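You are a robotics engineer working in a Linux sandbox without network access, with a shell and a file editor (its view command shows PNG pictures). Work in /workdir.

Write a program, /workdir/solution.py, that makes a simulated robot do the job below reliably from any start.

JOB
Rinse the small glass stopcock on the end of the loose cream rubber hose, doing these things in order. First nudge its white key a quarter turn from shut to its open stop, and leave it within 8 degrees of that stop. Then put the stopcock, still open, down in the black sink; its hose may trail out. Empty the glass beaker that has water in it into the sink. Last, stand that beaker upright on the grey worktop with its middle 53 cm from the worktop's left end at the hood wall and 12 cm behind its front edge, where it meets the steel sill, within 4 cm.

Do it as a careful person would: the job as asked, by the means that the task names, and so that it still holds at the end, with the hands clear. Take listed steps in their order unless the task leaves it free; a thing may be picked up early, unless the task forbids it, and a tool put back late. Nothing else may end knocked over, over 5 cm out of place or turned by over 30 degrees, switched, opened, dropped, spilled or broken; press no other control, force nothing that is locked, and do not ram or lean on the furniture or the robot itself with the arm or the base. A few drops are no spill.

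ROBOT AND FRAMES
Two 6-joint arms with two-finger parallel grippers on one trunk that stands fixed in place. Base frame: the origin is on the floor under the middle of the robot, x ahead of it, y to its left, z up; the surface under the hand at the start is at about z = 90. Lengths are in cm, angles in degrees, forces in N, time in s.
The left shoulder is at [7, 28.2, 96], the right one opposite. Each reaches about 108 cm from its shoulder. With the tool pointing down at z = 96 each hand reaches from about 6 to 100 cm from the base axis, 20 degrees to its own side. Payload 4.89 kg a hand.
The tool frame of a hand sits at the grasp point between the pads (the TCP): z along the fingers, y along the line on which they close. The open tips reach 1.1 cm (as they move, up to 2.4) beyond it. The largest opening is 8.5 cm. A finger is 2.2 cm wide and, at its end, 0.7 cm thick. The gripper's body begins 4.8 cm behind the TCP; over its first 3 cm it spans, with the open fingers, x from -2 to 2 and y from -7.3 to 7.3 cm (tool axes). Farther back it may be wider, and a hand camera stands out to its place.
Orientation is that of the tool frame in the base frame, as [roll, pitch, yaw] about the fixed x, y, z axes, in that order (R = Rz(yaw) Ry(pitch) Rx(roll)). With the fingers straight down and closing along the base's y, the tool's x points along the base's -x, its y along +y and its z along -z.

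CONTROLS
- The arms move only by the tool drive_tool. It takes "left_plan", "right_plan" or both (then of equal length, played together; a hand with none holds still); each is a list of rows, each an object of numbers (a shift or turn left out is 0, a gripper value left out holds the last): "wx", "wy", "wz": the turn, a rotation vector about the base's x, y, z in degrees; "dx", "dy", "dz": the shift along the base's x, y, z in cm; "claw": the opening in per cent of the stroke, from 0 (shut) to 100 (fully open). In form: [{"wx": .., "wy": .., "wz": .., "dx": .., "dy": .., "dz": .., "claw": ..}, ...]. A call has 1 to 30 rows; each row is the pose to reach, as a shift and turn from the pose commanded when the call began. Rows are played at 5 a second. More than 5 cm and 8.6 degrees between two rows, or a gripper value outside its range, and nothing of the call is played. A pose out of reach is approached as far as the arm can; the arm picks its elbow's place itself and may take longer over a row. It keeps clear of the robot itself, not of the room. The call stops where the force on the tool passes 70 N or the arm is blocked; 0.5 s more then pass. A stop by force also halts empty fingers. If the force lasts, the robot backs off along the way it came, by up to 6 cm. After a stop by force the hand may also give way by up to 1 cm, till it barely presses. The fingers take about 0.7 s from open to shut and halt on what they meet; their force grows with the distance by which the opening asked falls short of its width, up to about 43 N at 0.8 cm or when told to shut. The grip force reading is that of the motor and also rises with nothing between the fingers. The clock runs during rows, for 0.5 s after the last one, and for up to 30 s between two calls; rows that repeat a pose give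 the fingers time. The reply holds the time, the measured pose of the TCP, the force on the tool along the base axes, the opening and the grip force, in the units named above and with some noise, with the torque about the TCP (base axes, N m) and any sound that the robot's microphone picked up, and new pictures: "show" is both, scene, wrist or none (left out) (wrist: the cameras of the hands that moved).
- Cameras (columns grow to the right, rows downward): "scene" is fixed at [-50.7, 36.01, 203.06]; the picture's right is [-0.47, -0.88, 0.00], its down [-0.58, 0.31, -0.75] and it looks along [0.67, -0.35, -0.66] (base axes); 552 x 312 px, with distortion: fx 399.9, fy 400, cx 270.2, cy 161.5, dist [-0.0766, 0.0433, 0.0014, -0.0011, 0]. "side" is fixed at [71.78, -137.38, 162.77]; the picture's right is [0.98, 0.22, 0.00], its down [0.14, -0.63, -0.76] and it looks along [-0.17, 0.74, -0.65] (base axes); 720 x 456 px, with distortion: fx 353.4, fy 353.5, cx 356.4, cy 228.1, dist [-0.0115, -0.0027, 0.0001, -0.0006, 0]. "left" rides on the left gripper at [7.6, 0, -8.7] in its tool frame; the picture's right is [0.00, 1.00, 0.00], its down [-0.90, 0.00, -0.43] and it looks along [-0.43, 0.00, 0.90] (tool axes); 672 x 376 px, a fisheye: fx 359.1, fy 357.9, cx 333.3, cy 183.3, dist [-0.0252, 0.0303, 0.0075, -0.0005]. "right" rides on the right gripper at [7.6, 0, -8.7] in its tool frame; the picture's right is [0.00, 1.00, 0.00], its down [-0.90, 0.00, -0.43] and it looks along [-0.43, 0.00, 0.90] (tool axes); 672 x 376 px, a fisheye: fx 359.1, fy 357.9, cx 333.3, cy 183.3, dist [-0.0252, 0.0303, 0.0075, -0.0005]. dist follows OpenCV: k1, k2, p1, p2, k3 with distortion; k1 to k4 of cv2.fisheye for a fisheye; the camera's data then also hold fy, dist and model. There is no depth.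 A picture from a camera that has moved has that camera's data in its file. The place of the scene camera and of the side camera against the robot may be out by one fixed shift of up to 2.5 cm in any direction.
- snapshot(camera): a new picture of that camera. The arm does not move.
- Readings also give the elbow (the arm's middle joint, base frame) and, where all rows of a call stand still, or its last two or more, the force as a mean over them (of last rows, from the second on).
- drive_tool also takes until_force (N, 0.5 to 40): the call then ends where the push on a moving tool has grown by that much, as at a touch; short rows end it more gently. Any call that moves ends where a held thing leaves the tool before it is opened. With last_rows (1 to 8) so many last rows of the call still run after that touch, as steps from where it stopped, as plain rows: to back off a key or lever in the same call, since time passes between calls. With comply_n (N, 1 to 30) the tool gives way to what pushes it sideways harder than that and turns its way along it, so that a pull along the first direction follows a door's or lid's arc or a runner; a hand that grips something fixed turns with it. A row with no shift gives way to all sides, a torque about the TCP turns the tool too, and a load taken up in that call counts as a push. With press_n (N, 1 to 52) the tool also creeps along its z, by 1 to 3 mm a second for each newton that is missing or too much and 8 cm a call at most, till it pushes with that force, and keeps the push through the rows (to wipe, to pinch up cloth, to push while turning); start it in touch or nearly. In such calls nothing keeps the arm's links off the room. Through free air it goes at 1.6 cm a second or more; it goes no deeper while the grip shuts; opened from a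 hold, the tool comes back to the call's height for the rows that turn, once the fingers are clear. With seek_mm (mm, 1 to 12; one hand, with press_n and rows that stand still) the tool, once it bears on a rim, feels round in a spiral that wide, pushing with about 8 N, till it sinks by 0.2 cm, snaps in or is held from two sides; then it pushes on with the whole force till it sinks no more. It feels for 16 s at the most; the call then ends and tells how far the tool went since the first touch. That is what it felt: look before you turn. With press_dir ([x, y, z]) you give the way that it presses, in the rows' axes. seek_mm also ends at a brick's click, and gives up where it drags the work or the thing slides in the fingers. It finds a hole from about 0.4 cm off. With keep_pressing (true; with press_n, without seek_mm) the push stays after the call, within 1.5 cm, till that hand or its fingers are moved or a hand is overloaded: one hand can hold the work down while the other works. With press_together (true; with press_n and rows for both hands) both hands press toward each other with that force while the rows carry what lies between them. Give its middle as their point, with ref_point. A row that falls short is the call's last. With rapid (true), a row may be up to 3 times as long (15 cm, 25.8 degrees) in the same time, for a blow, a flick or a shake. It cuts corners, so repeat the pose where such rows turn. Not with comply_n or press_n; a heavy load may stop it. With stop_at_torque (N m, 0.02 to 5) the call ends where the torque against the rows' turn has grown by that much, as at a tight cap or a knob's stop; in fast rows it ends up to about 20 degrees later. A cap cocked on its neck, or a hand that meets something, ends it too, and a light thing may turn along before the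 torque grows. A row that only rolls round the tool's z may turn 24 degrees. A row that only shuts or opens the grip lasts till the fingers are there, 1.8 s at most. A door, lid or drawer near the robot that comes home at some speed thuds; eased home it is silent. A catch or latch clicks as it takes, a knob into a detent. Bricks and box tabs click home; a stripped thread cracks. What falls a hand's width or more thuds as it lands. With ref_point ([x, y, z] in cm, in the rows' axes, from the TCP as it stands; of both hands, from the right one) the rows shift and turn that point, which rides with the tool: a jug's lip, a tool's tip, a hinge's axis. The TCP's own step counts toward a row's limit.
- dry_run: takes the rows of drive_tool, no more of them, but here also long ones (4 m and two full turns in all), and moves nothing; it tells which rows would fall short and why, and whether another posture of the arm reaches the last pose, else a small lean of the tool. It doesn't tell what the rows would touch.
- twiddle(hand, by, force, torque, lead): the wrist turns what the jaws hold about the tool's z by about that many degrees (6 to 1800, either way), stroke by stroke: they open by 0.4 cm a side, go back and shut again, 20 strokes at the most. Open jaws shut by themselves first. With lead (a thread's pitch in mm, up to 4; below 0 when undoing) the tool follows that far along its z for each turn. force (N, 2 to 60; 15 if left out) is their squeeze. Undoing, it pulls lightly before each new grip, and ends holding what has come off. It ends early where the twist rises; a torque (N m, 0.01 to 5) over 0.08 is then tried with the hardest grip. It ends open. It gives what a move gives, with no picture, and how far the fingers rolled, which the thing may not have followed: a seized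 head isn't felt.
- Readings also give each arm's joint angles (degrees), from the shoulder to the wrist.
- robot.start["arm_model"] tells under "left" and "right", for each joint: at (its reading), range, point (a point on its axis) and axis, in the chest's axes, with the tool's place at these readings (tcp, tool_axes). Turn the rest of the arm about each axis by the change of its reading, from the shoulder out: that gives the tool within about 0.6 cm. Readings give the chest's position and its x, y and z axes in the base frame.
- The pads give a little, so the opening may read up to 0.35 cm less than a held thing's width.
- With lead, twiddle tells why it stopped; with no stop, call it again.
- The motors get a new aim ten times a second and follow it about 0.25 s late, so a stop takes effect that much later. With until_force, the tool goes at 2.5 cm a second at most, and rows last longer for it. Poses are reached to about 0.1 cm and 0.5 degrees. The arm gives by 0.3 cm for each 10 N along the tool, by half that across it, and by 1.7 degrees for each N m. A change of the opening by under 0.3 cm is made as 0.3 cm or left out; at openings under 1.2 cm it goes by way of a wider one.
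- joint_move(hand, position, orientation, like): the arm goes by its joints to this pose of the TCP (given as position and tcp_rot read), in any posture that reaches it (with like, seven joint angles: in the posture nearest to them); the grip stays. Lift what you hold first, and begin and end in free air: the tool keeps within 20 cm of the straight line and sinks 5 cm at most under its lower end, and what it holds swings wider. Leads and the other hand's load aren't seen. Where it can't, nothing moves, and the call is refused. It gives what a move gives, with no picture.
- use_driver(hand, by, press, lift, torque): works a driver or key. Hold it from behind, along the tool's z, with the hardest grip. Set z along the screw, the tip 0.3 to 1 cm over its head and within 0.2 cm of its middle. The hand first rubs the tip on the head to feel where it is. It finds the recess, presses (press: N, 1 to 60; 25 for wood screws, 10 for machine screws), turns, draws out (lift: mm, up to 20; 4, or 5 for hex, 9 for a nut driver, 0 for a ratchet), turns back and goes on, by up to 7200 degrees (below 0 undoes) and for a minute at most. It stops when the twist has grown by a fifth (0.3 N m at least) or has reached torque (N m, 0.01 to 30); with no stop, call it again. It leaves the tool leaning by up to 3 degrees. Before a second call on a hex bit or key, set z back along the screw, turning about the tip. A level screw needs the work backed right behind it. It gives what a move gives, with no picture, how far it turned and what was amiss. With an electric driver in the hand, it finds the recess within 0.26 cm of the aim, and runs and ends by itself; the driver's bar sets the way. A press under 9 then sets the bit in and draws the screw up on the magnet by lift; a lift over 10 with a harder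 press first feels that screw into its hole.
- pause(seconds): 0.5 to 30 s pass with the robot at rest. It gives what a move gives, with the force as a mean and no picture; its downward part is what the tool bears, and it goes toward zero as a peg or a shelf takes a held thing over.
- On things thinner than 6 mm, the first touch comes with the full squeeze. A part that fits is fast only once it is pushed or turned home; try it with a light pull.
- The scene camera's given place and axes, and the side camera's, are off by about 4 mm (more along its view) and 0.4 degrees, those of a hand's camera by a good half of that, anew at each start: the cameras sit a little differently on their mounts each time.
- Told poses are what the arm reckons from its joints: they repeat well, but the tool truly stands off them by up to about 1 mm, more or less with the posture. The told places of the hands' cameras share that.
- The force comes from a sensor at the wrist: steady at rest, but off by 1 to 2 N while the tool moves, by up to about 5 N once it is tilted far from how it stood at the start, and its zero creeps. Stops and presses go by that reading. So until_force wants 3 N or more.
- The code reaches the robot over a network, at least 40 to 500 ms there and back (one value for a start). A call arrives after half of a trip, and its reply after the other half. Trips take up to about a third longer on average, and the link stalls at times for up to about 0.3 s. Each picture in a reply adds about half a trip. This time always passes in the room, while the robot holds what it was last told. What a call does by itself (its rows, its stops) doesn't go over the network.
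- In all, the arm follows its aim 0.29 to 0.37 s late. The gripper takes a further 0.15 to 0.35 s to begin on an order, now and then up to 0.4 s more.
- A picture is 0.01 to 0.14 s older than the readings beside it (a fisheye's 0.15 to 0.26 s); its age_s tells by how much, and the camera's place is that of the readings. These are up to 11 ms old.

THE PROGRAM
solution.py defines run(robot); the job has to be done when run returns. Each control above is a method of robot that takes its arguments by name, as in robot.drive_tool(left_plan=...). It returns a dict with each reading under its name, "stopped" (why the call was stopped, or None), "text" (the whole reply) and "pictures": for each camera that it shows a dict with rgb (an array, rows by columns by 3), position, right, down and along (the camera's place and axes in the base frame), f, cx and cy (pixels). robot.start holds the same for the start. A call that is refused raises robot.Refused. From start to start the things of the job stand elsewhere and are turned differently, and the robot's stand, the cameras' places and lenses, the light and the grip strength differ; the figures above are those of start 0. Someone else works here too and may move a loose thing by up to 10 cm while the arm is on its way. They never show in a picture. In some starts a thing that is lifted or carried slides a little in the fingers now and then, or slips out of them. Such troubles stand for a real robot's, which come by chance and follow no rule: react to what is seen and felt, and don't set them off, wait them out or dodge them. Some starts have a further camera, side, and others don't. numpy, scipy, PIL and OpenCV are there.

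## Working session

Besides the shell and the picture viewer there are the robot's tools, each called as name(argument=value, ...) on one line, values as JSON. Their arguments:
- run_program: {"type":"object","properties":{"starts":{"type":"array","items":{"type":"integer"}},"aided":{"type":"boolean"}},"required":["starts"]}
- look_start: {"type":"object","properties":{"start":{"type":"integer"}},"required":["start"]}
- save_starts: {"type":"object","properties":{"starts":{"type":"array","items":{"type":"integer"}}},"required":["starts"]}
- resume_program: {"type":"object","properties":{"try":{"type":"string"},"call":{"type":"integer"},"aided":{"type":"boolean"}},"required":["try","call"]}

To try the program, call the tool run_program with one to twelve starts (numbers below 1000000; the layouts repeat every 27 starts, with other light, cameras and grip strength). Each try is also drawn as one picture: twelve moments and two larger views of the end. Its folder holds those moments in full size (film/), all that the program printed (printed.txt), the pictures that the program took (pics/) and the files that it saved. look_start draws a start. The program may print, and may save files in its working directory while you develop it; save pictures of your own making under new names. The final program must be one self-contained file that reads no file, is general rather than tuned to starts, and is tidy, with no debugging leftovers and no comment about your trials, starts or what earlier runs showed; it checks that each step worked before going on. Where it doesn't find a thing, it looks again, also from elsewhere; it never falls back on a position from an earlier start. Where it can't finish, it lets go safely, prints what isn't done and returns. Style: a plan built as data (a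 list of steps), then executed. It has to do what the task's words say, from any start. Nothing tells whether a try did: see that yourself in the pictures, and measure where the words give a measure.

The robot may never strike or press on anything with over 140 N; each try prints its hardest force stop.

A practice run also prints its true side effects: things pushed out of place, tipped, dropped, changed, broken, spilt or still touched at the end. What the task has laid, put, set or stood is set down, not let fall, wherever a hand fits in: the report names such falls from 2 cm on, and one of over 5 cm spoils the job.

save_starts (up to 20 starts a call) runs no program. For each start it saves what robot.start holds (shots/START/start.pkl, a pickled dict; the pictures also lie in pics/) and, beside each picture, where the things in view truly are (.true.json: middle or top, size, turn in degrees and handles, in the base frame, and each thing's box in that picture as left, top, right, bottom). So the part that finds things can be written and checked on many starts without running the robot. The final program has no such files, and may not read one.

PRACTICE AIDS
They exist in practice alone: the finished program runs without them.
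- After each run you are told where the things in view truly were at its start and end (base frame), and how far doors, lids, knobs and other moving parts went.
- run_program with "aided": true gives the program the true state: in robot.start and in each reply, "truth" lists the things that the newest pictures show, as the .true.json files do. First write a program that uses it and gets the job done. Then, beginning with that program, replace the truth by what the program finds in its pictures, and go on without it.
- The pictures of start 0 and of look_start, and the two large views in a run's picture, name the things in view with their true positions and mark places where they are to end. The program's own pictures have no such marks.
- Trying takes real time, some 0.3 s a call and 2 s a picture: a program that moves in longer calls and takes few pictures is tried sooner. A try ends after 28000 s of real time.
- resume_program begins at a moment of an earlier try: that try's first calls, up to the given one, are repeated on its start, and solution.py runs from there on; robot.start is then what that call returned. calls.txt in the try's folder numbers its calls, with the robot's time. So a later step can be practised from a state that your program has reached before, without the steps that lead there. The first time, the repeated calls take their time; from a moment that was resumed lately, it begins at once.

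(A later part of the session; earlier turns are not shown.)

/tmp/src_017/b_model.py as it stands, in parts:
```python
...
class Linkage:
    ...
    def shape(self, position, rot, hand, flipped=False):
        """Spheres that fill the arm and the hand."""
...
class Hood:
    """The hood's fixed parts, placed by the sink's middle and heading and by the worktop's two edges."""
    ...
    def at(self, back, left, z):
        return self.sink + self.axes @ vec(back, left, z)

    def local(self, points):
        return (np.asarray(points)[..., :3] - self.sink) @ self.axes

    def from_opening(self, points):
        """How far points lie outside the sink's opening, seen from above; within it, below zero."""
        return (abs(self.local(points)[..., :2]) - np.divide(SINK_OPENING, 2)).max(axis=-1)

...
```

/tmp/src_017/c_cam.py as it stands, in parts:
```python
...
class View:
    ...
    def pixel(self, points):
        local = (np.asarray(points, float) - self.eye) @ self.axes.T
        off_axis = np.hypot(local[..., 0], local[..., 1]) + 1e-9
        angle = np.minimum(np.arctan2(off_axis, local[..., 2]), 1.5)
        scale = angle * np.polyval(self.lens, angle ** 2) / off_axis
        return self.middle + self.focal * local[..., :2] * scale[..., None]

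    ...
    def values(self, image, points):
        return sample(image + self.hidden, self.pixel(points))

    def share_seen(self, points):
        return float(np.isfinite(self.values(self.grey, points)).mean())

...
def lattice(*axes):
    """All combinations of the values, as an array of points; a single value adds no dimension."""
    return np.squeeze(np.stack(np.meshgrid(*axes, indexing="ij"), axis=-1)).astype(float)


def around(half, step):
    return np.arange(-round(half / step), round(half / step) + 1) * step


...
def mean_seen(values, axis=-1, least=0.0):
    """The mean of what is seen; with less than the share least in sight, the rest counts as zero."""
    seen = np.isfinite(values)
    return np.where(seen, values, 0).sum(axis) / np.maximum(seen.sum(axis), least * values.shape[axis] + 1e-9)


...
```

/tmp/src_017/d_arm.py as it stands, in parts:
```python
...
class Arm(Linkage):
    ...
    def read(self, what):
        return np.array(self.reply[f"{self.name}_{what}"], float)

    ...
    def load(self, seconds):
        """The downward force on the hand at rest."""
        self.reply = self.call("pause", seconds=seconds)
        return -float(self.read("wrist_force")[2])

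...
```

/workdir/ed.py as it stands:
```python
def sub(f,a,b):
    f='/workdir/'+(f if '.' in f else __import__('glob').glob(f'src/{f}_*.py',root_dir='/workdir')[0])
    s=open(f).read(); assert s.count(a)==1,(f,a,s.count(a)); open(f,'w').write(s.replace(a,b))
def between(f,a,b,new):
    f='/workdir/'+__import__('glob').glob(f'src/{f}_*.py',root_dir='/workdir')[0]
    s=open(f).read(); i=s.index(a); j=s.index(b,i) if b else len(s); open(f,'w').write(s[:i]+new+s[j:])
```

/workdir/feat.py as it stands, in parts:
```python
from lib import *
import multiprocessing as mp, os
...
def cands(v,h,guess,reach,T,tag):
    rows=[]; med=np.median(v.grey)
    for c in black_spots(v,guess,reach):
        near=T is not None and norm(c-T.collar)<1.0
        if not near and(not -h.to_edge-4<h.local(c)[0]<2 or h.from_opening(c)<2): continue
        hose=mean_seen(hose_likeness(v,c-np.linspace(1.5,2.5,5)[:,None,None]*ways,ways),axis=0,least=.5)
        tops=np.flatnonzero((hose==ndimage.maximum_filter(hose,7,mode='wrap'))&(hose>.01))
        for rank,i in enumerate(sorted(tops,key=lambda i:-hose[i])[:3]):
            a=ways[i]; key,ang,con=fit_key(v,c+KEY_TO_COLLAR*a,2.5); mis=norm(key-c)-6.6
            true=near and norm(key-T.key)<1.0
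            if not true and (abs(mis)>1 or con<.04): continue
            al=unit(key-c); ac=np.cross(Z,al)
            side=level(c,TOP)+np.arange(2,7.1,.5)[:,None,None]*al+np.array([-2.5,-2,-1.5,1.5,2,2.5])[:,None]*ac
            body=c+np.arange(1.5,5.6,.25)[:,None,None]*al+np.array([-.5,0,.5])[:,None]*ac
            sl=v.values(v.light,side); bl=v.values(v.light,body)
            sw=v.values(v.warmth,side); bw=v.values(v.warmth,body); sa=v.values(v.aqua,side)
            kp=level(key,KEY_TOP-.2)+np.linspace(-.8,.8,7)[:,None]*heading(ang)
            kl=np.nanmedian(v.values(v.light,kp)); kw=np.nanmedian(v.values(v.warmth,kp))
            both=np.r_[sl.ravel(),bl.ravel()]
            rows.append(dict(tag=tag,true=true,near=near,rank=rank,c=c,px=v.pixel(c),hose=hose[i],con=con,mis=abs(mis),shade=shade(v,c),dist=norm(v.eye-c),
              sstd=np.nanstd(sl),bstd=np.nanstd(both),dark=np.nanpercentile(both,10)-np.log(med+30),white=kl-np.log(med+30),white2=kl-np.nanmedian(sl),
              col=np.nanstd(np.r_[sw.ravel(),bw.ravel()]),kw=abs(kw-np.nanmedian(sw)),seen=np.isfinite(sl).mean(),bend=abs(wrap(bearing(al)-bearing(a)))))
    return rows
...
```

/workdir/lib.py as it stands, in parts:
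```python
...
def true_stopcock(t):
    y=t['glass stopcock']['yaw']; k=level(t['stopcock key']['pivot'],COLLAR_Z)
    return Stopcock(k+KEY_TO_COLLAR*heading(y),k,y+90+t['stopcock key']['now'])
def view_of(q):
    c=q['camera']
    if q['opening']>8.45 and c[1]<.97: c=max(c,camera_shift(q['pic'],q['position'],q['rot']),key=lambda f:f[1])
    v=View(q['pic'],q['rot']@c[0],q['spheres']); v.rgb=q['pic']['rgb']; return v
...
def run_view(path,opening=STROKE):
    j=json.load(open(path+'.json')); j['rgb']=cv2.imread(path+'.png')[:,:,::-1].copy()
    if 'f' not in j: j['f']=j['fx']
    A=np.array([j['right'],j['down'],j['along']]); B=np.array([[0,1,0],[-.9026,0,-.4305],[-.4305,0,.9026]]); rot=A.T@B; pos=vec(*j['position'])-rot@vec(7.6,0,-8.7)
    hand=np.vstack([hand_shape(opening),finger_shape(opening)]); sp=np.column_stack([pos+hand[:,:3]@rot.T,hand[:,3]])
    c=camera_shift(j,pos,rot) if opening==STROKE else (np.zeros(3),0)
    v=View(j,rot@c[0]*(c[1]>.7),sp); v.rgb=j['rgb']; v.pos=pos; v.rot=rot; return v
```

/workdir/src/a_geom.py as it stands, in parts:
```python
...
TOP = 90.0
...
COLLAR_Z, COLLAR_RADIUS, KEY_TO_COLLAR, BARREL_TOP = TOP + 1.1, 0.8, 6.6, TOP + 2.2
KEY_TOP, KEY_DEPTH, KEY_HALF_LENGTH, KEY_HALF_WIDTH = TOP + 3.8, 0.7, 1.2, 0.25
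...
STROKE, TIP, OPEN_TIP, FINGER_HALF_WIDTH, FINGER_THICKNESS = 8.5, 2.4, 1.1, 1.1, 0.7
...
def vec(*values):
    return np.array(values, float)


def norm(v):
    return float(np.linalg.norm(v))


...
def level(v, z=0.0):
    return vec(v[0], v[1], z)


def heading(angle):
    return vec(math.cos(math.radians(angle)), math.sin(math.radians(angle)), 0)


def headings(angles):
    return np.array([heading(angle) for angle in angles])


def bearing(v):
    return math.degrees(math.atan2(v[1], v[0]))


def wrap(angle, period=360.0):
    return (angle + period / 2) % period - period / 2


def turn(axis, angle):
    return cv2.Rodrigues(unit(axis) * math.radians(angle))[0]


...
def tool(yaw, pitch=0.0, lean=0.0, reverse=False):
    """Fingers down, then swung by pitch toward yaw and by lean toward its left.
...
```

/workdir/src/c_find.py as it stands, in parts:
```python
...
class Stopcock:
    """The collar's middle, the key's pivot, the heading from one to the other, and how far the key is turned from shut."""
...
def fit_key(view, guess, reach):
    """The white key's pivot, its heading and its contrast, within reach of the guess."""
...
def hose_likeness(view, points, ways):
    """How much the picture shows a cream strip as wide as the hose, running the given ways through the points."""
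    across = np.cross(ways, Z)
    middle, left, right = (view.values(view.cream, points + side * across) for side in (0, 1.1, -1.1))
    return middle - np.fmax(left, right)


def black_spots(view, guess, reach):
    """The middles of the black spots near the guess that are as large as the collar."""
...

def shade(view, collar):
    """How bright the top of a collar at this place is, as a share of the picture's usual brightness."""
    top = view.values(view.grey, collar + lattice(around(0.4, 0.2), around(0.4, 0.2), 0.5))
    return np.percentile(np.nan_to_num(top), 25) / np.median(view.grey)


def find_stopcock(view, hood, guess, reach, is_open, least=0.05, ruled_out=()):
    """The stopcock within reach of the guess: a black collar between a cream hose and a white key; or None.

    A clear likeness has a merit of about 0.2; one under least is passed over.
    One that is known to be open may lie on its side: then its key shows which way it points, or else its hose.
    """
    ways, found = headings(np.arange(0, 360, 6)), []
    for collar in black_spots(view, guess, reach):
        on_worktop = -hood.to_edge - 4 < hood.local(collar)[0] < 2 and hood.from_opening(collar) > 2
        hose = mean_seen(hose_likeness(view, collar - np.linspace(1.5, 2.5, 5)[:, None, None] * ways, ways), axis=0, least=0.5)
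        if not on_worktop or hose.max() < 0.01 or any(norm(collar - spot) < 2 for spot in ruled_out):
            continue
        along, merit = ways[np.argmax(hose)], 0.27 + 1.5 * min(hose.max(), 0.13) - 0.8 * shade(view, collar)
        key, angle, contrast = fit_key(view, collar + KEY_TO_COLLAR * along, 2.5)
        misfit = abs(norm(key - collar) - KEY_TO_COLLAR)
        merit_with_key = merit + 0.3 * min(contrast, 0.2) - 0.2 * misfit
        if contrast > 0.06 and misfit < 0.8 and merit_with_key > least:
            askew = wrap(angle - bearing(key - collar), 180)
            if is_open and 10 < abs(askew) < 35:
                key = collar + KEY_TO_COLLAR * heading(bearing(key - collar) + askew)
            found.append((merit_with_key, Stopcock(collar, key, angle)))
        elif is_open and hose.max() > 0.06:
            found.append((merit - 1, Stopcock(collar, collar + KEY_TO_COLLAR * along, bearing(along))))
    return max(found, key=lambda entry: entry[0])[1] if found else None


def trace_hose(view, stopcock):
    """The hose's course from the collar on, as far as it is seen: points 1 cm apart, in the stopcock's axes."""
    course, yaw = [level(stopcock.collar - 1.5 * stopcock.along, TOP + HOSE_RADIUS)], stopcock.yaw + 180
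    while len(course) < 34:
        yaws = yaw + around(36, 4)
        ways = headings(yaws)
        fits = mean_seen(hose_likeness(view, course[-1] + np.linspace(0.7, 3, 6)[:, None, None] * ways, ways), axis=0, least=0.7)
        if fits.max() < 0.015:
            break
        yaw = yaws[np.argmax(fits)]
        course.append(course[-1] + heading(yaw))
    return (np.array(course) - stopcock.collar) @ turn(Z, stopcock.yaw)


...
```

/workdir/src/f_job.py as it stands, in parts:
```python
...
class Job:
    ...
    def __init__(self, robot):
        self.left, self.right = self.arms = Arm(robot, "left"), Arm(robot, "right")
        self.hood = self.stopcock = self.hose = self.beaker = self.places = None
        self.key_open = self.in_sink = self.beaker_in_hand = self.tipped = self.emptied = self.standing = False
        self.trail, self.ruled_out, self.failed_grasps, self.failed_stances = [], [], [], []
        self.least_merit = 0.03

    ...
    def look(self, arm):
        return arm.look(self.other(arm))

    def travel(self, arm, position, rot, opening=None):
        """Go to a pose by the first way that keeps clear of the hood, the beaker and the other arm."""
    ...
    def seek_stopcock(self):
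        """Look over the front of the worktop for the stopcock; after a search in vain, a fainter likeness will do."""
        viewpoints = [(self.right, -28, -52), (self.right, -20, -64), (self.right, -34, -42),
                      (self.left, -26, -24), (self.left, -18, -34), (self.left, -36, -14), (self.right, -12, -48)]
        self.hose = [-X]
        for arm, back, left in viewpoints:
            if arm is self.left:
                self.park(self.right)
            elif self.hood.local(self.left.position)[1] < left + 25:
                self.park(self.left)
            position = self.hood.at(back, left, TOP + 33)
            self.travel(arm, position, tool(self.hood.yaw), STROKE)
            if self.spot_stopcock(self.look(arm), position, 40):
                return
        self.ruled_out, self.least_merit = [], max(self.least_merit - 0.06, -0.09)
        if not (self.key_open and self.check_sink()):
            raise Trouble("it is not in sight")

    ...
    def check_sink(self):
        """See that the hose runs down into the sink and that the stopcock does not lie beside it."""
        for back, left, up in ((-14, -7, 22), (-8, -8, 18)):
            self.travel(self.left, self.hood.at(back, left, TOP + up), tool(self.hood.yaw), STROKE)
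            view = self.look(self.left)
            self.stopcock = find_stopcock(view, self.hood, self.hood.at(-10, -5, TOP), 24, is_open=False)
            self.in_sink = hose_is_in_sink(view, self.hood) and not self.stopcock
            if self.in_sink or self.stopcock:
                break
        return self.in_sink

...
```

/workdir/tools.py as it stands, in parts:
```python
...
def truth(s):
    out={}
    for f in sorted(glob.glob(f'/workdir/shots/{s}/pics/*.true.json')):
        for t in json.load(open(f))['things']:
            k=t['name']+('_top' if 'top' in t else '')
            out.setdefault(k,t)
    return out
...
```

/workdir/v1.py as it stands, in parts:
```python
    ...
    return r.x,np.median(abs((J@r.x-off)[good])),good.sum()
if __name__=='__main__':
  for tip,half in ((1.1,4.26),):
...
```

```bash
cd /workdir; python - <<'E'
import pickle,numpy as np
rows=pickle.load(open('/tmp/feat.pkl','rb'))
F=['hose','con','mis','shade','sstd','bstd','dark','white','white2','col','kw','bend','rank']
T=[r for r in rows if r['true']]; N=[r for r in rows if not r['true']]
print(len(T),len(N))
for f in F:
    a,b=(np.array([r[f] for r in x],float) for x in(T,N))
    print(f.ljust(7),'true',np.nanpercentile(a,[0,1,5,50,95,99,100]).round(2),' false',np.nanpercentile(b,[0,5,25,50,75,95,100]).round(2))
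def merit(r): return .27+1.5*min(r['hose'],.13)-.8*r['shade']+.3*min(r['con'],.2)-.2*r['mis']
def show(r): print(r['tag'][:40].ljust(40),int(r['near']),r['px'].round().astype(int),'d%d m %.2f'%(r['dist'],merit(r)),' '.join('%s %.2f'%(f,r[f]) for f in F[:-2]),r['rank'])
print('false');  [show(r) for r in sorted(N,key=merit)[::-1][:25]]
print('true');  [show(r) for r in sorted(T,key=merit)[:14]]
E
```

```text
510 238
hose    true [0.02 0.02 0.04 0.13 0.18 0.2  0.2 ]  false [0.01 0.01 0.02 0.02 0.05 0.1  0.19]
con     true [0.06 0.09 0.11 0.24 0.36 0.41 0.46]  false [0.04 0.05 0.08 0.12 0.21 0.31 0.54]
mis     true [0.   0.   0.01 0.11 0.31 0.51 0.9 ]  false [0.   0.08 0.29 0.53 0.74 0.96 0.99]
shade   true [0.13 0.15 0.17 0.22 0.36 0.4  0.43]  false [0.12 0.18 0.3  0.39 0.43 0.53 0.62]
sstd    true [0.02 0.02 0.03 0.07 0.13 0.15 0.24]  false [0.04 0.05 0.07 0.13 0.2  0.35 0.56]
bstd    true [0.02 0.02 0.04 0.07 0.13 0.14 0.19]  false [0.04 0.08 0.1  0.16 0.2  0.31 0.51]
dark    true [-0.36 -0.24 -0.2  -0.06  0.06  0.1   0.14]  false [-1.59 -0.78 -0.4  -0.21 -0.12  0.04  0.18]
white   true [0.12 0.16 0.22 0.36 0.5  0.54 0.59]  false [-1.43 -0.1   0.1   0.17  0.25  0.43  0.58]
white2  true [0.05 0.1  0.17 0.35 0.48 0.51 0.53]  false [-1.22 -0.02  0.11  0.15  0.32  0.45  0.74]
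col     true [0.   0.   0.   0.01 0.01 0.01 0.02]  false [0.   0.   0.01 0.03 0.04 0.06 0.1 ]
kw      true [0.   0.   0.   0.02 0.04 0.04 0.05]  false [0.   0.   0.01 0.05 0.17 0.21 0.23]
bend    true [ 0.    0.07  0.76  5.65 17.38 23.97 24.32]  false [ 0.04  0.66  5.71 11.91 19.01 22.93 24.62]
rank    true [0. 0. 0. 0. 0. 0. 1.]  false [0. 0. 0. 1. 1. 2. 2.]
false
016_start289/pics/067_left.png           0 [337  56] d24 m 0.36 hose 0.18 con 0.16 mis 0.14 shade 0.16 sstd 0.09 bstd 0.09 dark -0.07 white 0.36 white2 0.31 col 0.00 kw 0.02 0
015_start270/pics/112_left.png           0 [318  60] d24 m 0.36 hose 0.12 con 0.27 mis 0.05 shade 0.18 sstd 0.07 bstd 0.07 dark -0.09 white 0.37 white2 0.44 col 0.01 kw 0.02 0
015_start270/pics/133_left.png           0 [339 145] d25 m 0.36 hose 0.18 con 0.28 mis 0.05 shade 0.20 sstd 0.07 bstd 0.09 dark -0.05 white 0.44 white2 0.41 col 0.01 kw 0.02 0
015_start270/pics/128_left.png           0 [322  58] d24 m 0.34 hose 0.12 con 0.27 mis 0.05 shade 0.20 sstd 0.07 bstd 0.07 dark -0.10 white 0.37 white2 0.43 col 0.01 kw 0.02 0
016_start289/pics/062_left.png           0 [330 143] d26 m 0.30 hose 0.19 con 0.33 mis 0.41 shade 0.18 sstd 0.06 bstd 0.11 dark -0.02 white 0.52 white2 0.44 col 0.01 kw 0.01 0
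016_start286/pics/003_left.png           0 [120 236] d67 m 0.29 hose 0.07 con 0.22 mis 0.25 shade 0.12 sstd 0.17 bstd 0.14 dark -0.16 white 0.41 white2 0.33 col 0.01 kw 0.06 0
016_start289/pics/032_left.png           0 [334 144] d26 m 0.28 hose 0.18 con 0.35 mis 0.42 shade 0.20 sstd 0.07 bstd 0.08 dark -0.02 white 0.52 white2 0.44 col 0.01 kw 0.00 0
014_start226/snap_04_seek_beaker.pkl     0 [175 146] d50 m 0.27 hose 0.09 con 0.24 mis 0.13 shade 0.21 sstd 0.08 bstd 0.07 dark 0.00 white 0.40 white2 0.36 col 0.00 kw 0.00 0
018_start299/pics/007_right.png          0 [565 260] d66 m 0.25 hose 0.12 con 0.54 mis 0.71 shade 0.15 sstd 0.44 bstd 0.42 dark -1.07 white -0.21 white2 -0.10 col 0.01 kw 0.02 0
014_start225/snap_22_close_look.pkl      0 [302 212] d28 m 0.20 hose 0.15 con 0.22 mis 0.06 shade 0.39 sstd 0.33 bstd 0.30 dark -0.41 white -0.01 white2 -0.19 col 0.01 kw 0.05 1
013_start163/snap_08_close_look.pkl      1 [332 147] d25 m 0.19 hose 0.02 con 0.27 mis 0.11 shade 0.18 sstd 0.05 bstd 0.19 dark -0.24 white 0.21 white2 0.34 col 0.04 kw 0.09 1
015_start272/pics/010_left.png           1 [134  54] d50 m 0.19 hose 0.01 con 0.19 mis 0.00 shade 0.20 sstd 0.14 bstd 0.24 dark -0.45 white 0.25 white2 0.19 col 0.03 kw 0.07 1
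018_start299/pics/100_left.png           0 [274 261] d37 m 0.18 hose 0.14 con 0.41 mis 0.39 shade 0.33 sstd 0.53 bstd 0.51 dark -1.59 white -0.02 white2 0.74 col 0.01 kw 0.01 0
014_start225/snap_12_close_look.pkl      1 [326 150] d26 m 0.18 hose 0.02 con 0.29 mis 0.21 shade 0.18 sstd 0.24 bstd 0.30 dark -0.63 white 0.16 white2 0.32 col 0.07 kw 0.09 2
014_start218/snap_09_close_look.pkl      1 [332 147] d26 m 0.16 hose 0.01 con 0.35 mis 0.23 shade 0.18 sstd 0.20 bstd 0.25 dark -0.39 white 0.58 white2 0.66 col 0.04 kw 0.02 1
011_start110/snap_09_close_look.pkl      1 [331 150] d26 m 0.15 hose 0.01 con 0.27 mis 0.34 shade 0.17 sstd 0.20 bstd 0.23 dark -0.35 white 0.50 white2 0.57 col 0.04 kw 0.00 1
015_start270/pics/010_left.png           0 [238 173] d49 m 0.14 hose 0.10 con 0.15 mis 0.25 shade 0.34 sstd 0.09 bstd 0.13 dark -0.30 white 0.08 white2 0.18 col 0.01 kw 0.02 0
011_start116/snap_13_close_look.pkl      1 [476 173] d61 m 0.13 hose 0.04 con 0.12 mis 0.09 shade 0.27 sstd 0.04 bstd 0.04 dark -0.17 white 0.16 white2 0.28 col 0.01 kw 0.02 0
009_start47/snap_05_close_look.pkl       1 [607 156] d55 m 0.12 hose 0.01 con 0.22 mis 0.35 shade 0.20 sstd 0.16 bstd 0.20 dark -0.52 white 0.11 white2 0.31 col 0.04 kw 0.09 1
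014_start225/snap_22_close_look.pkl      0 [302 212] d28 m 0.12 hose 0.16 con 0.31 mis 0.46 shade 0.39 sstd 0.27 bstd 0.25 dark -0.43 white 0.24 white2 0.33 col 0.03 kw 0.00 0
014_start225/snap_14_close_look.pkl      1 [328 150] d26 m 0.11 hose 0.04 con 0.31 mis 0.69 shade 0.17 sstd 0.22 bstd 0.22 dark -0.45 white 0.25 white2 0.36 col 0.01 kw 0.00 1
018_start319/pics/033_left.png           0 [344  48] d24 m 0.11 hose 0.07 con 0.13 mis 0.19 shade 0.33 sstd 0.17 bstd 0.18 dark 0.04 white 0.47 white2 0.32 col 0.01 kw 0.01 0
013_start180/snap_03_seek_beaker.pkl     0 [121 224] d62 m 0.11 hose 0.09 con 0.13 mis 0.09 shade 0.40 sstd 0.25 bstd 0.24 dark -0.73 white nan white2 nan col 0.01 kw nan 0
016_start305/pics/007_right.png          1 [365 211] d46 m 0.11 hose 0.02 con 0.09 mis 0.25 shade 0.21 sstd 0.11 bstd 0.18 dark -0.21 white 0.12 white2 0.17 col 0.04 kw 0.21 1
014_start218/snap_03_seek_beaker.pkl     1 [136  51] d50 m 0.11 hose 0.01 con 0.22 mis 0.48 shade 0.18 sstd 0.16 bstd 0.27 dark -0.44 white 0.30 white2 0.21 col 0.04 kw 0.09 1
true
017_start292/pics/089_right.png          1 [295  61] d40 m -0.02 hose 0.02 con 0.08 mis 0.10 shade 0.40 sstd 0.02 bstd 0.03 dark 0.05 white 0.15 white2 0.07 col 0.00 kw 0.02 0
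017_start292/pics/096_right.png          1 [217 115] d44 m -0.02 hose 0.02 con 0.11 mis 0.18 shade 0.40 sstd 0.03 bstd 0.03 dark 0.06 white 0.21 white2 0.12 col 0.00 kw 0.02 0
017_start292/pics/123_right.png          1 [216 112] d44 m -0.01 hose 0.02 con 0.09 mis 0.11 shade 0.39 sstd 0.02 bstd 0.03 dark 0.06 white 0.18 white2 0.09 col 0.00 kw 0.02 0
017_start292/pics/042_right.png          1 [216 112] d44 m -0.01 hose 0.02 con 0.10 mis 0.11 shade 0.40 sstd 0.03 bstd 0.03 dark 0.06 white 0.18 white2 0.10 col 0.00 kw 0.02 0
017_start292/pics/148_right.png          1 [216 113] d44 m -0.01 hose 0.02 con 0.12 mis 0.11 shade 0.41 sstd 0.02 bstd 0.02 dark 0.06 white 0.24 white2 0.15 col 0.00 kw 0.02 0
017_start292/pics/034_right.png          1 [296  59] d40 m -0.00 hose 0.02 con 0.10 mis 0.14 shade 0.38 sstd 0.02 bstd 0.02 dark 0.05 white 0.21 white2 0.13 col 0.00 kw 0.01 0
017_start292/pics/116_right.png          1 [297  60] d40 m -0.00 hose 0.02 con 0.06 mis 0.17 shade 0.36 sstd 0.02 bstd 0.02 dark 0.05 white 0.13 white2 0.05 col 0.00 kw 0.02 0
017_start292/pics/142_right.png          1 [297  59] d40 m 0.00 hose 0.02 con 0.10 mis 0.10 shade 0.39 sstd 0.02 bstd 0.03 dark 0.05 white 0.21 white2 0.13 col 0.00 kw 0.01 0
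017_start292/pics/069_right.png          1 [216 113] d44 m 0.00 hose 0.02 con 0.11 mis 0.11 shade 0.38 sstd 0.02 bstd 0.03 dark 0.06 white 0.21 white2 0.12 col 0.00 kw 0.02 0
017_start292/pics/014_right.png          1 [217 111] d44 m 0.01 hose 0.03 con 0.12 mis 0.14 shade 0.39 sstd 0.03 bstd 0.03 dark 0.05 white 0.24 white2 0.16 col 0.00 kw 0.01 0
014_start225/snap_03_seek_beaker.pkl     1 [ 90 159] d59 m 0.02 hose 0.08 con 0.11 mis 0.39 shade 0.41 sstd 0.06 bstd 0.06 dark -0.01 white 0.24 white2 0.14 col 0.00 kw 0.00 0
017_start292/pics/007_right.png          1 [297  60] d40 m 0.02 hose 0.02 con 0.11 mis 0.14 shade 0.35 sstd 0.02 bstd 0.02 dark 0.05 white 0.22 white2 0.14 col 0.00 kw 0.01 0
017_start292/pics/173_right.png          1 [216 112] d44 m 0.02 hose 0.02 con 0.10 mis 0.11 shade 0.35 sstd 0.03 bstd 0.03 dark 0.05 white 0.19 white2 0.10 col 0.00 kw 0.02 0
017_start292/pics/153_left.png           1 [94 64] d51 m 0.03 hose 0.02 con 0.09 mis 0.15 shade 0.34 sstd 0.06 bstd 0.05 dark 0.09 white 0.35 white2 0.21 col 0.00 kw 0.01 0
```

```bash
cd /workdir; cat > fit.py <<'E'
import pickle,numpy as np
from scipy import optimize
rows=pickle.load(open('/tmp/feat.pkl','rb'))
def ign(r): return not r['true'] and ((('start289' in r['tag'] or 'start270' in r['tag']) and r['dist']<30 and r['bstd']<.12) or '014_start226/snap_04' in r['tag'] or '011_start116/snap_13' in r['tag'])
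rows=[r for r in rows if not ign(r) and r['con']>.06 and r['mis']<.8]
feats={'hose':lambda r:min(r['hose'],.13),'con':lambda r:min(r['con'],.2),'mis':lambda r:r['mis'],'shade':lambda r:r['shade'],'bstd':lambda r:r['bstd'],'col':lambda r:r['col'],'white':lambda r:np.nan_to_num(min(r['white'],.3))}
y=np.array([1 if r['true'] else -1 for r in rows])
def report(m,n=8):
    o=np.argsort(m)
    print(' true low ',[(rows[i]['tag'][:3]+rows[i]['tag'][9:12],round(m[i],2)) for i in o if y[i]>0][:n])
    print(' false high',[(rows[i]['tag'][:30],round(m[i],2)) for i in o[::-1] if y[i]<0][:n])
if __name__=='__main__':
  for names in (['hose','con','mis','shade','bstd'],['hose','con','mis','shade','bstd','col'],list(feats)):
    A=np.array([[feats[n](r) for n in names] for r in rows]); sd=A.std(0); B=np.c_[A/sd,np.ones(len(A))]
    w=optimize.minimize(lambda w:np.logaddexp(0,-y*(B@w)).sum()+.15*(w[:-1]**2).sum(),np.zeros(B.shape[1])).x
    print(names,(w[:-1]/sd).round(1),w[-1].round(1)); report(B@w)
E
python - < fit.py
```

```text
['hose', 'con', 'mis', 'shade', 'bstd'] [ 54.3  31.5  -9.8  -8.4 -60.9] 4.5
 true low  [('013184', np.float64(-2.38)), ('012151', np.float64(-0.78)), ('015273', np.float64(0.46)), ('013178', np.float64(1.17)), ('015277', np.float64(1.22)), ('014225', np.float64(1.25)), ('017292', np.float64(1.39)), ('013184', np.float64(1.56))]
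 false high [('016_start286/pics/003_left.png', np.float64(3.04)), ('015_start270/pics/010_left.png', np.float64(1.29)), ('015_start270/pics/010_left.png', np.float64(0.64)), ('013_start184/snap_03_seek_beak', np.float64(-0.82)), ('011_start115/snap_03_seek_stop', np.float64(-0.94)), ('011_start116/snap_04_close_loo', np.float64(-0.96)), ('011_start108/snap_03_seek_beak', np.float64(-1.15)), ('010_start81/snap_03_seek_beake', np.float64(-1.24))]
['hose', 'con', 'mis', 'shade', 'bstd', 'col'] [  38.3   28.2   -8.9   -6.5  -51.1 -163.2] 6.0
 true low  [('013184', np.float64(-0.84)), ('014220', np.float64(0.32)), ('015273', np.float64(0.44)), ('012151', np.float64(0.64)), ('015277', np.float64(0.9)), ('015273', np.float64(0.98)), ('014220', np.float64(1.87)), ('014225', np.float64(2.09))]
 false high [('016_start286/pics/003_left.png', np.float64(2.45)), ('015_start270/pics/010_left.png', np.float64(1.28)), ('015_start270/pics/010_left.png', np.float64(0.23)), ('011_start116/snap_24_close_loo', np.float64(-1.0)), ('016_start286/pics/007_right.pn', np.float64(-1.32)), ('010_start81/snap_03_seek_beake', np.float64(-1.34)), ('012_start139/snap_02_seek_stop', np.float64(-1.39)), ('017_start292/pics/069_right.pn', np.float64(-2.23))]
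['hose', 'con', 'mis', 'shade', 'bstd', 'col', 'white'] [  34.4   18.6   -6.1   -6.6  -53.1 -162.4   15.6] 3.6
 true low  [('014220', np.float64(-0.16)), ('013184', np.float64(0.13)), ('015277', np.float64(0.83)), ('012151', np.float64(1.2)), ('011116', np.float64(1.35)), ('015273', np.float64(1.52)), ('015273', np.float64(1.77)), ('013178', np.float64(2.6))]
 false high [('016_start286/pics/003_left.png', np.float64(2.91)), ('015_start270/pics/010_left.png', np.float64(-0.25)), ('010_start81/snap_03_seek_beake', np.float64(-1.25)), ('015_start270/pics/010_left.png', np.float64(-1.27)), ('016_start286/pics/007_right.pn', np.float64(-1.49)), ('018_start319/pics/033_left.png', np.float64(-1.64)), ('012_start139/snap_02_seek_stop', np.float64(-1.97)), ('018_start319/pics/017_left.png', np.float64(-2.06))]
```

```bash
cd /workdir; python - <<'E'
from ed import *
s=open('src/c_find.py').read()
i=s.index('def shade(view'); j=s.index('def trace_hose')
new='''def shade(view, point):
    """How bright the picture is at a point, as a share of its usual brightness."""
    patch = view.values(view.grey, point + lattice(around(0.4, 0.2), around(0.4, 0.2), 0.5))
    return np.percentile(np.nan_to_num(patch), 25) / np.median(view.grey)


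def clutter(view, stopcock):
    """How much brightness and colour vary round the body; clear glass on the bare worktop gives about 0.1."""
    points = level(stopcock.collar, TOP + 0.5) + lattice(np.arange(1.75, 6.1, 0.25), around(2.4, 0.3), 0) @ turn(Z, stopcock.yaw).T
    light, warmth = view.values(view.light, points), view.values(view.warmth, points)
    return np.nanstd(light) + 3 * np.nanstd(warmth) if np.isfinite(light).any() else 1.0


'''
open('/tmp/newparts.py','w').write(new)
E
cat > feat2.py <<'E'
from lib import *
import multiprocessing as mp, os
exec(open('/tmp/newparts.py').read())
src=open('feat.py').read()
src=src.replace("sstd=np.nanstd(sl),","sstd=np.nanstd(sl),clutter=clutter(v,Stopcock(c,key,ang)),w1=float(np.nan_to_num(v.values(v.grey,level(key,KEY_TOP-.2)[None])[0]))/med,w2=np.nan_to_num(np.median(v.values(v.grey,kp)))/med,")
exec(src.replace('from lib import *',''))
E
time python - < feat2.py
```

```text
1105 748
real	3m0.318s
user	5m33.277s
sys	0m19.928s
```

```bash
cd /workdir; python - <<'E'
__name__='x'
exec(open('fit.py').read())
feats.update(clutter=lambda r:r['clutter'],w1=lambda r:min(r['w1'],1.4),w2=lambda r:min(r['w2'],1.4))
print(np.percentile([r['clutter'] for r in rows if r['true']],[0,5,50,95,99,100]).round(2),np.percentile([r['clutter'] for r in rows if not r['true']],[0,5,25,50,95,100]).round(2))
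for names in (['hose','con','mis','shade','clutter'],['hose','con','mis','shade','clutter','w1'],['hose','con','mis','shade','clutter','w2']):
    A=np.array([[feats[n](r) for n in names] for r in rows]); sd=A.std(0); B=np.c_[A/sd,np.ones(len(A))]
    w=optimize.minimize(lambda w:np.logaddexp(0,-y*(B@w)).sum()+.15*(w[:-1]**2).sum(),np.zeros(B.shape[1])).x
    print(names,(w[:-1]/sd).round(1),w[-1].round(1)); report(np.round(B@w,1).tolist())
E
```

```text
[0.03 0.05 0.09 0.14 0.17 0.19] [0.05 0.16 0.21 0.25 0.45 0.53]
['hose', 'con', 'mis', 'shade', 'clutter'] [ 39.1  23.8  -8.8  -7.3 -49.2] 6.1
 true low  [('013184', -0.5), ('012151', 0.6), ('015277', 0.7), ('014220', 1.0), ('015273', 1.5), ('013178', 1.7), ('014225', 1.7), ('011116', 1.8)]
 false high [('016_start286/pics/003_left.png', 3.7), ('015_start270/pics/010_left.png', 1.9), ('015_start270/pics/010_left.png', 0.2), ('011_start116/snap_24_close_loo', -0.9), ('016_start286/pics/007_right.pn', -1.6), ('010_start81/snap_03_seek_beake', -1.6), ('017_start292/pics/069_right.pn', -2.1), ('011_start108/snap_08_close_loo', -2.3)]
['hose', 'con', 'mis', 'shade', 'clutter', 'w1'] [ 33.2  13.4  -7.1  -6.3 -49.4  10.8] -6.8
 true low  [('013184', 0.2), ('014220', 0.6), ('011116', 0.9), ('015277', 1.0), ('012151', 1.3), ('015273', 2.2), ('013178', 2.3), ('014225', 2.4)]
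 false high [('016_start286/pics/003_left.png', 3.9), ('015_start270/pics/010_left.png', -0.3), ('010_start81/snap_03_seek_beake', -0.7), ('015_start270/pics/010_left.png', -1.0), ('016_start286/pics/007_right.pn', -1.2), ('018_start319/pics/033_left.png', -1.6), ('018_start319/pics/017_left.png', -2.1), ('011_start110/snap_05_close_loo', -2.3)]
['hose', 'con', 'mis', 'shade', 'clutter', 'w2'] [ 39.6  22.5  -8.3  -7.4 -48.7   0.7] 5.2
 true low  [('013184', -0.3), ('015277', 0.2), ('012151', 0.7), ('014220', 1.0), ('015273', 1.5), ('014225', 1.8), ('013178', 1.8), ('011116', 1.8)]
 false high [('016_start286/pics/003_left.png', 3.8), ('015_start270/pics/010_left.png', 1.8), ('015_start270/pics/010_left.png', 0.3), ('011_start116/snap_24_close_loo', -0.9), ('010_start81/snap_03_seek_beake', -1.4), ('016_start286/pics/007_right.pn', -1.6), ('017_start292/pics/069_right.pn', -2.1), ('018_start319/pics/033_left.png', -2.5)]
```

```bash
cd /workdir; python - <<'E'
from ed import *
s=open('src/c_find.py').read()
i=s.index('def shade(view'); j=s.index('def trace_hose')
new='''def shade(view, collar):
    """How bright the top of a collar at this place is, as a share of the picture's usual brightness."""
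    top = view.values(view.grey, collar + lattice(around(0.4, 0.2), around(0.4, 0.2), 0.5))
    return np.percentile(np.nan_to_num(top), 25) / np.median(view.grey)


def clutter(view, stopcock):
    """How much brightness and colour vary round the body; clear glass on the bare worktop gives about 0.1."""
    patch = lattice(np.arange(1.75, 6.1, 0.25), around(2.4, 0.3), 0) @ turn(Z, stopcock.yaw).T
    light, warmth = (view.values(image, level(stopcock.collar, TOP + 0.5) + patch) for image in (view.light, view.warmth))
    return np.nanstd(light) + 3 * np.nanstd(warmth) if np.isfinite(light).any() else 1.0


def stopcocks_at(view, collar, is_open):
    """The ways in which a stopcock may lie with its collar at this spot, each with its merit; over 0 it is likely.

    One that is known to be open may lie on its side: then its key shows which way it points, or else its hose.
    """
    ways = headings(np.arange(0, 360, 6))
    hose = mean_seen(hose_likeness(view, collar - np.linspace(1.5, 2.5, 5)[:, None, None] * ways, ways), axis=0, least=0.5)
    peaks = np.flatnonzero((hose == ndimage.maximum_filter(hose, 7, mode="wrap")) & (hose > 0.01))
    for index in sorted(peaks, key=hose.__getitem__)[-3:]:
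        merit = 6 + 40 * min(hose[index], 0.13) - 7 * shade(view, collar)
        guess = collar + KEY_TO_COLLAR * ways[index]
        key, angle, contrast = fit_key(view, guess, 2.5)
        misfit, askew = abs(norm(key - collar) - KEY_TO_COLLAR), wrap(angle - bearing(key - collar), 180)
        if is_open and 10 < abs(askew) < 35:
            key = collar + KEY_TO_COLLAR * heading(bearing(key - collar) + askew)
        if contrast > 0.06 and misfit < 0.8:
            stopcock = Stopcock(collar, key, angle)
            yield merit + 24 * min(contrast, 0.2) - 9 * misfit - 50 * clutter(view, stopcock), stopcock
        if is_open and hose[index] > 0.06:
            stopcock = Stopcock(collar, guess, bearing(ways[index]))
            yield merit - 3 - 50 * clutter(view, stopcock), stopcock


def find_stopcock(view, hood, guess, reach, is_open, least=0.0, ruled_out=()):
    """The likeliest stopcock within reach of the guess, a black collar between a cream hose and a white key; or None."""
    found = [(least, None)]
    for collar in black_spots(view, guess, reach):
        on_worktop = -hood.to_edge - 4 < hood.local(collar)[0] < 2 and hood.from_opening(collar) > 2
        if on_worktop and all(norm(collar - spot) > 2 for spot in ruled_out):
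            found += stopcocks_at(view, collar, is_open)
    return max(found, key=lambda entry: entry[0])[1]


'''
open('src/c_find.py','w').write(s[:i]+new+s[j:])
sub('f',"self.least_merit = 0.03","self.least_merit = 0.0")
sub('f',"max(self.least_merit - 0.06, -0.09)","max(self.least_merit - 2.5, -5.0)")
sub('f','''        """See that the hose runs down into the sink and that the stopcock does not lie beside it."""
        for back, left, up in ((-14, -7, 22), (-8, -8, 18)):
            self.travel(self.left, self.hood.at(back, left, TOP + up), tool(self.hood.yaw), STROKE)
            view = self.look(self.left)
            self.stopcock = find_stopcock(view, self.hood, self.hood.at(-10, -5, TOP), 24, is_open=False)
''','''        """See that the hose runs down into the sink and that the stopcock does not lie beside it."""
        for back, left, up in ((-14, -7, 22), (-8, -8, 18)):
            self.travel(self.left, self.hood.at(back, left, TOP + up), tool(self.hood.yaw), STROKE)
            view = self.look(self.left)
            self.stopcock = find_stopcock(view, self.hood, self.hood.at(-10, -5, TOP), 24, is_open=False, least=5.0)
''')
E
cat > reg_sc2.py <<'E'
from lib import *
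import multiprocessing as mp, os, warnings
def job(a):
    if a[0]=='snap':
        f=a[1]; q=pickle.load(open(f,'rb')); k=q['known']
        if 'stopcock key' not in k or not q['hood']: return None
        T=true_stopcock(k) if 'check_sink' not in f else None
        v,h,pos=view_of(q),Hood(*q['hood']),q['position']; tilt=k['glass stopcock']['tilt']; op=k['stopcock key']['now']>80
        if T is not None and k['glass stopcock']['centre'][2]<88: T=None
    else:
        f,s=a[1:]; t=truth(s%27); T=true_stopcock(t); v=run_view(f[:-4]); pos=v.pos; h=Hood(vec(*t['cup sink_top']['top']),0,33,15); tilt=0; op=False
        if v.pos[2]<105 or v.rot[2,2]>-.99: return None
        if int(os.path.basename(f)[:3])>85 and s not in(292,): T=None; op=True
    reach=16 if pos[2]<110 else 40
    c=[e for c in black_spots(v,pos,reach) if -h.to_edge-4<h.local(c)[0]<2 and h.from_opening(c)>2 for e in stopcocks_at(v,c,op)]
    m,r=max(c,key=lambda e:e[0]) if c else (-99,None)
    seen=T is not None and v.share_seen(np.array([level(T.key,KEY_TOP),T.collar,T.collar-2.5*T.along]))==1 and norm(level(T.collar-pos))<reach-3
    err=None if r is None or T is None else (norm(r.collar-T.collar),wrap(r.yaw-T.yaw))
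    return f[5:],round(m,1),seen,err,tilt,op,None if r is None else v.pixel(r.collar).round(),round(pos[2])
jobs=[]
for run in sorted(glob.glob('runs/0[0-9][0-9]_start*')):
    n=int(run[5:8]); s=int(run.split('start')[1])
    if 11<=n<15: jobs+=[('snap',f) for f in sorted(glob.glob(run+'/snap_*.pkl')) if 'seek_st' in f or 'check_sink' in f or 'close_look' in f]
    elif n>=15: jobs+=[('pic',f,s) for f in sorted(glob.glob(run+'/pics/*.png')) if int(os.path.basename(f)[:3])>3]
with mp.Pool(2) as P: rows=[r for r in P.map(job,jobs,4) if r]
pickle.dump(rows,open('/tmp/reg2.pkl','wb'))
print(len(rows))
for f,m,seen,err,tilt,op,px,z in rows:
    good=err is not None and err[0]<1.2 and abs(err[1])<12
    if tilt>20: print('TILT',f,m,seen,np.round(err,1) if err else None,tilt,op)
    elif m>-2.5 and not good: print('FALSE',f,m,seen,np.round(err,1) if err else None,op,px,z)
    elif seen and z<110 and(m<2 or not good): print('MISS',f,m,np.round(err,1) if err else None,op,z)
E
time python - < reg_sc2.py
```

```text
612
FALSE 011_start108/snap_08_close_look.pkl -2.3 False [  83.5 -131.4] False [ 46. 356.] 120
TILT 011_start108/snap_15_check_sink.pkl -1.8 False None 42 True
TILT 011_start110/snap_12_check_sink.pkl -99 False None 32 True
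TILT 011_start111/snap_15_check_sink.pkl -99 False None 115 True
TILT 011_start118/snap_14_check_sink.pkl -99 False None 30 True
TILT 012_start138/snap_10_check_sink.pkl -3.5 False None 34 True
TILT 012_start139/snap_10_check_sink.pkl -99 False None 36 True
TILT 012_start140/snap_10_check_sink.pkl -99 False None 102 True
TILT 012_start142/snap_11_check_sink.pkl -8.5 False None 25 True
TILT 012_start143/snap_10_check_sink.pkl -4.5 False None 66 True
TILT 012_start147/snap_11_check_sink.pkl -99 False None 90 True
TILT 012_start148/snap_10_check_sink.pkl -3.7 False None 53 True
TILT 012_start149/snap_10_check_sink.pkl -99 False None 90 True
TILT 012_start151/snap_12_check_sink.pkl -99 False None 45 True
TILT 012_start152/snap_10_check_sink.pkl -99 False None 31 True
TILT 012_start154/snap_08_close_look.pkl 2.7 True [  0.7 -10. ] 32 False
TILT 012_start154/snap_09_close_look.pkl 1.7 True [ 0.7 -9. ] 32 False
TILT 012_start154/snap_14_close_look.pkl 8.3 True [ 0.8 -8.9] 33 False
TILT 012_start154/snap_15_close_look.pkl 8.6 True [ 0.8 -8.9] 33 False
TILT 012_start154/snap_16_close_look.pkl 1.9 True [ 0.7 -9.5] 33 False
TILT 012_start154/snap_19_close_look.pkl 9.2 True [ 0.8 -8.1] 32 False
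TILT 012_start154/snap_20_close_look.pkl 1.5 True [ 0.8 -9. ] 32 False
TILT 012_start154/snap_26_close_look.pkl 9.8 True [ 0.7 -8.4] 31 False
TILT 012_start154/snap_27_close_look.pkl 2.2 True [ 0.6 -8.6] 31 False
TILT 012_start156/snap_10_check_sink.pkl -99 False None 30 True
TILT 013_start162/snap_10_check_sink.pkl -3.4 False None 55 True
TILT 013_start178/snap_11_check_sink.pkl -99 False None 36 True
MISS 013_start184/snap_04_close_look.pkl -0.1 [ 0.5 -0.8] False 107
TILT 013_start184/snap_11_check_sink.pkl -4.0 False None 32 True
TILT 013_start185/snap_10_check_sink.pkl -8.7 False None 24 True
TILT 013_start186/snap_10_check_sink.pkl -99 False None 62 True
TILT 014_start218/snap_14_check_sink.pkl -10.1 False None 25 True
MISS 014_start220/snap_12_close_look.pkl 1.3 [0.2 0.5] True 107
TILT 014_start220/snap_14_check_sink.pkl -99 False None 43 True
TILT 014_start226/snap_12_check_sink.pkl -99 False None 47 True
TILT 014_start234/snap_11_check_sink.pkl -99 False None 44 True
TILT 014_start236/snap_11_seek_stopcock.pkl -99 False None 68 True
TILT 014_start236/snap_12_seek_stopcock.pkl -99 False None 68 True
TILT 014_start236/snap_13_seek_stopcock.pkl -99 False None 68 True
TILT 014_start236/snap_14_seek_stopcock.pkl -99 False None 68 True
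TILT 014_start236/snap_15_seek_stopcock.pkl -99 False None 68 True
TILT 014_start236/snap_16_seek_stopcock.pkl -99 False None 68 True
TILT 014_start236/snap_17_seek_stopcock.pkl -99 False None 68 True
TILT 014_start236/snap_18_check_sink.pkl -2.7 False None 68 True
TILT 014_start242/snap_14_check_sink.pkl -99 False None 52 True
FALSE 015_start270/pics/096_left.png 9.2 False None True [333. 148.] 107
FALSE 015_start270/pics/112_left.png 9.7 False None True [318.  60.] 107
FALSE 015_start270/pics/128_left.png 9.5 False None True [322.  58.] 107
FALSE 015_start270/pics/133_left.png 8.8 False None True [339. 145.] 107
MISS 015_start273/pics/085_left.png 1.5 [0.3 2. ] False 107
FALSE 015_start274/pics/089_left.png -1.0 False None True [549.  45.] 124
FALSE 015_start274/pics/129_left.png -1.2 False None True [549.  44.] 124
FALSE 015_start276/pics/088_left.png 2.8 False None True [505.  19.] 124
FALSE 015_start276/pics/128_left.png 2.5 False None True [504.  19.] 124
FALSE 016_start286/pics/128_left.png 0.2 False None True [545.  67.] 124
FALSE 016_start289/pics/032_left.png 3.4 True [ 5.1 -2.5] False [334. 144.] 107
FALSE 016_start289/pics/062_left.png 4.8 True [ 5.1 -6.1] False [330. 143.] 107
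FALSE 016_start289/pics/067_left.png 7.3 False [ 4.7 -6.8] False [337.  56.] 107
FALSE 017_start283/pics/087_left.png 6.7 False None True [319. 149.] 107
FALSE 017_start283/pics/094_right.png 7.4 False None True [339.  55.] 107
FALSE 017_start283/pics/121_right.png 7.2 False None True [339.  57.] 107
FALSE 017_start283/pics/127_left.png 5.8 False None True [327. 147.] 107
FALSE 017_start283/pics/155_left.png -1.9 False None True [561.  21.] 112
FALSE 018_start299/pics/100_left.png -2.4 False None True [274. 261.] 112
real	2m27.125s
user	4m33.585s
sys	0m16.565s
```

```bash
cd /workdir; sed -n 20,62p runs/018_start310/calls.txt | cut -c1-220; python - <<'E'
from lib import *
t=truth(13); T=true_stopcock(t); h=Hood(vec(*t['cup sink_top']['top']),0,33,15)
ims=[]
for n in('016_left','059_left'):
    v=run_view(f'runs/018_start310/pics/{n}'); r=find_stopcock(v,h,T.key,14,False); print(n,r.collar.round(2),r.key.round(2),round(r.yaw,1),round(r.turned,1))
    p=v.pixel(level(r.key,KEY_TOP)).astype(int); ims.append(cv2.resize(np.pad(v.rgb,((80,80),(80,80),(0,0)))[p[1]:p[1]+160,p[0]:p[0]+160],(320,320)))
print(T.collar,T.key,T.yaw)
for n in('027_right','039_right','051_right'):
    v=run_view(f'runs/018_start310/pics/{n}',0.0); k,a,c=fit_key(v,T.key,1.0); print(n,k.round(2),a,round(c,2),Stopcock(T.collar,k,a).turned, v.rot[:,2].round(2))
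    p=v.pixel(level(k,KEY_TOP)).astype(int); ims.append(cv2.resize(np.pad(v.rgb,((80,80),(80,80),(0,0)))[p[1]:p[1]+160,p[0]:p[0]+160],(320,320)))
cv2.imwrite('v/a.png',np.hstack(ims)[:,:,::-1])
E
```

```text
20 40.1 s pause
21 40.5 s snapshot
22 43.1 s drive_tool
23 45.6 s drive_tool
24 49.4 s drive_tool
25 52.5 s drive_tool
26 53.7 s drive_tool
27 54.9 s drive_tool
28 56.2 s drive_tool
29 57.6 s pause
30 58.0 s snapshot
31 60.6 s drive_tool
32 63.0 s drive_tool
33 66.9 s drive_tool
34 69.4 s drive_tool
35 70.6 s drive_tool
36 71.9 s drive_tool
37 73.3 s drive_tool
38 74.7 s pause
39 75.1 s snapshot
40 79.7 s drive_tool
41 81.5 s drive_tool
42 83.8 s drive_tool
43 86.2 s drive_tool
44 87.5 s pause
45 87.9 s snapshot
46 91.7 s drive_tool
47 93.1 s pause
48 93.5 s snapshot
49 96.2 s drive_tool
50 97.6 s pause
51 98.0 s snapshot
52 101.5 s drive_tool
53 103.3 s drive_tool
54 105.8 s drive_tool
55 108.2 s drive_tool
56 111.8 s drive_tool
57 117.2 s drive_tool
58 120.1 s drive_tool
59 123.7 s drive_tool
60 126.6 s drive_tool
61 129.6 s drive_tool
62 131.8 s drive_tool
016_left [60.53 -5.29 91.1 ] [54.14 -4.02 91.1 ] 168.8 0.2
059_left [60.58 -5.2  91.1 ] [54.22 -3.72 91.1 ] 166.9 84.1
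[60.57873941 -5.15933937 91.1       ] [54.1 -3.9 91.1] 169.0
027_right [53.76 -3.53 91.1 ] 80.0 0.35 3.4520500470129036 [ 0.49 -0.1  -0.87]
039_right [53.79 -3.38 91.1 ] 162.0 0.42 86.72606806196691 [ 0.49 -0.1  -0.86]
051_right [53.82 -3.19 91.1 ] 162.0 0.41 88.2557220735446 [ 0.49 -0.1  -0.86]
```

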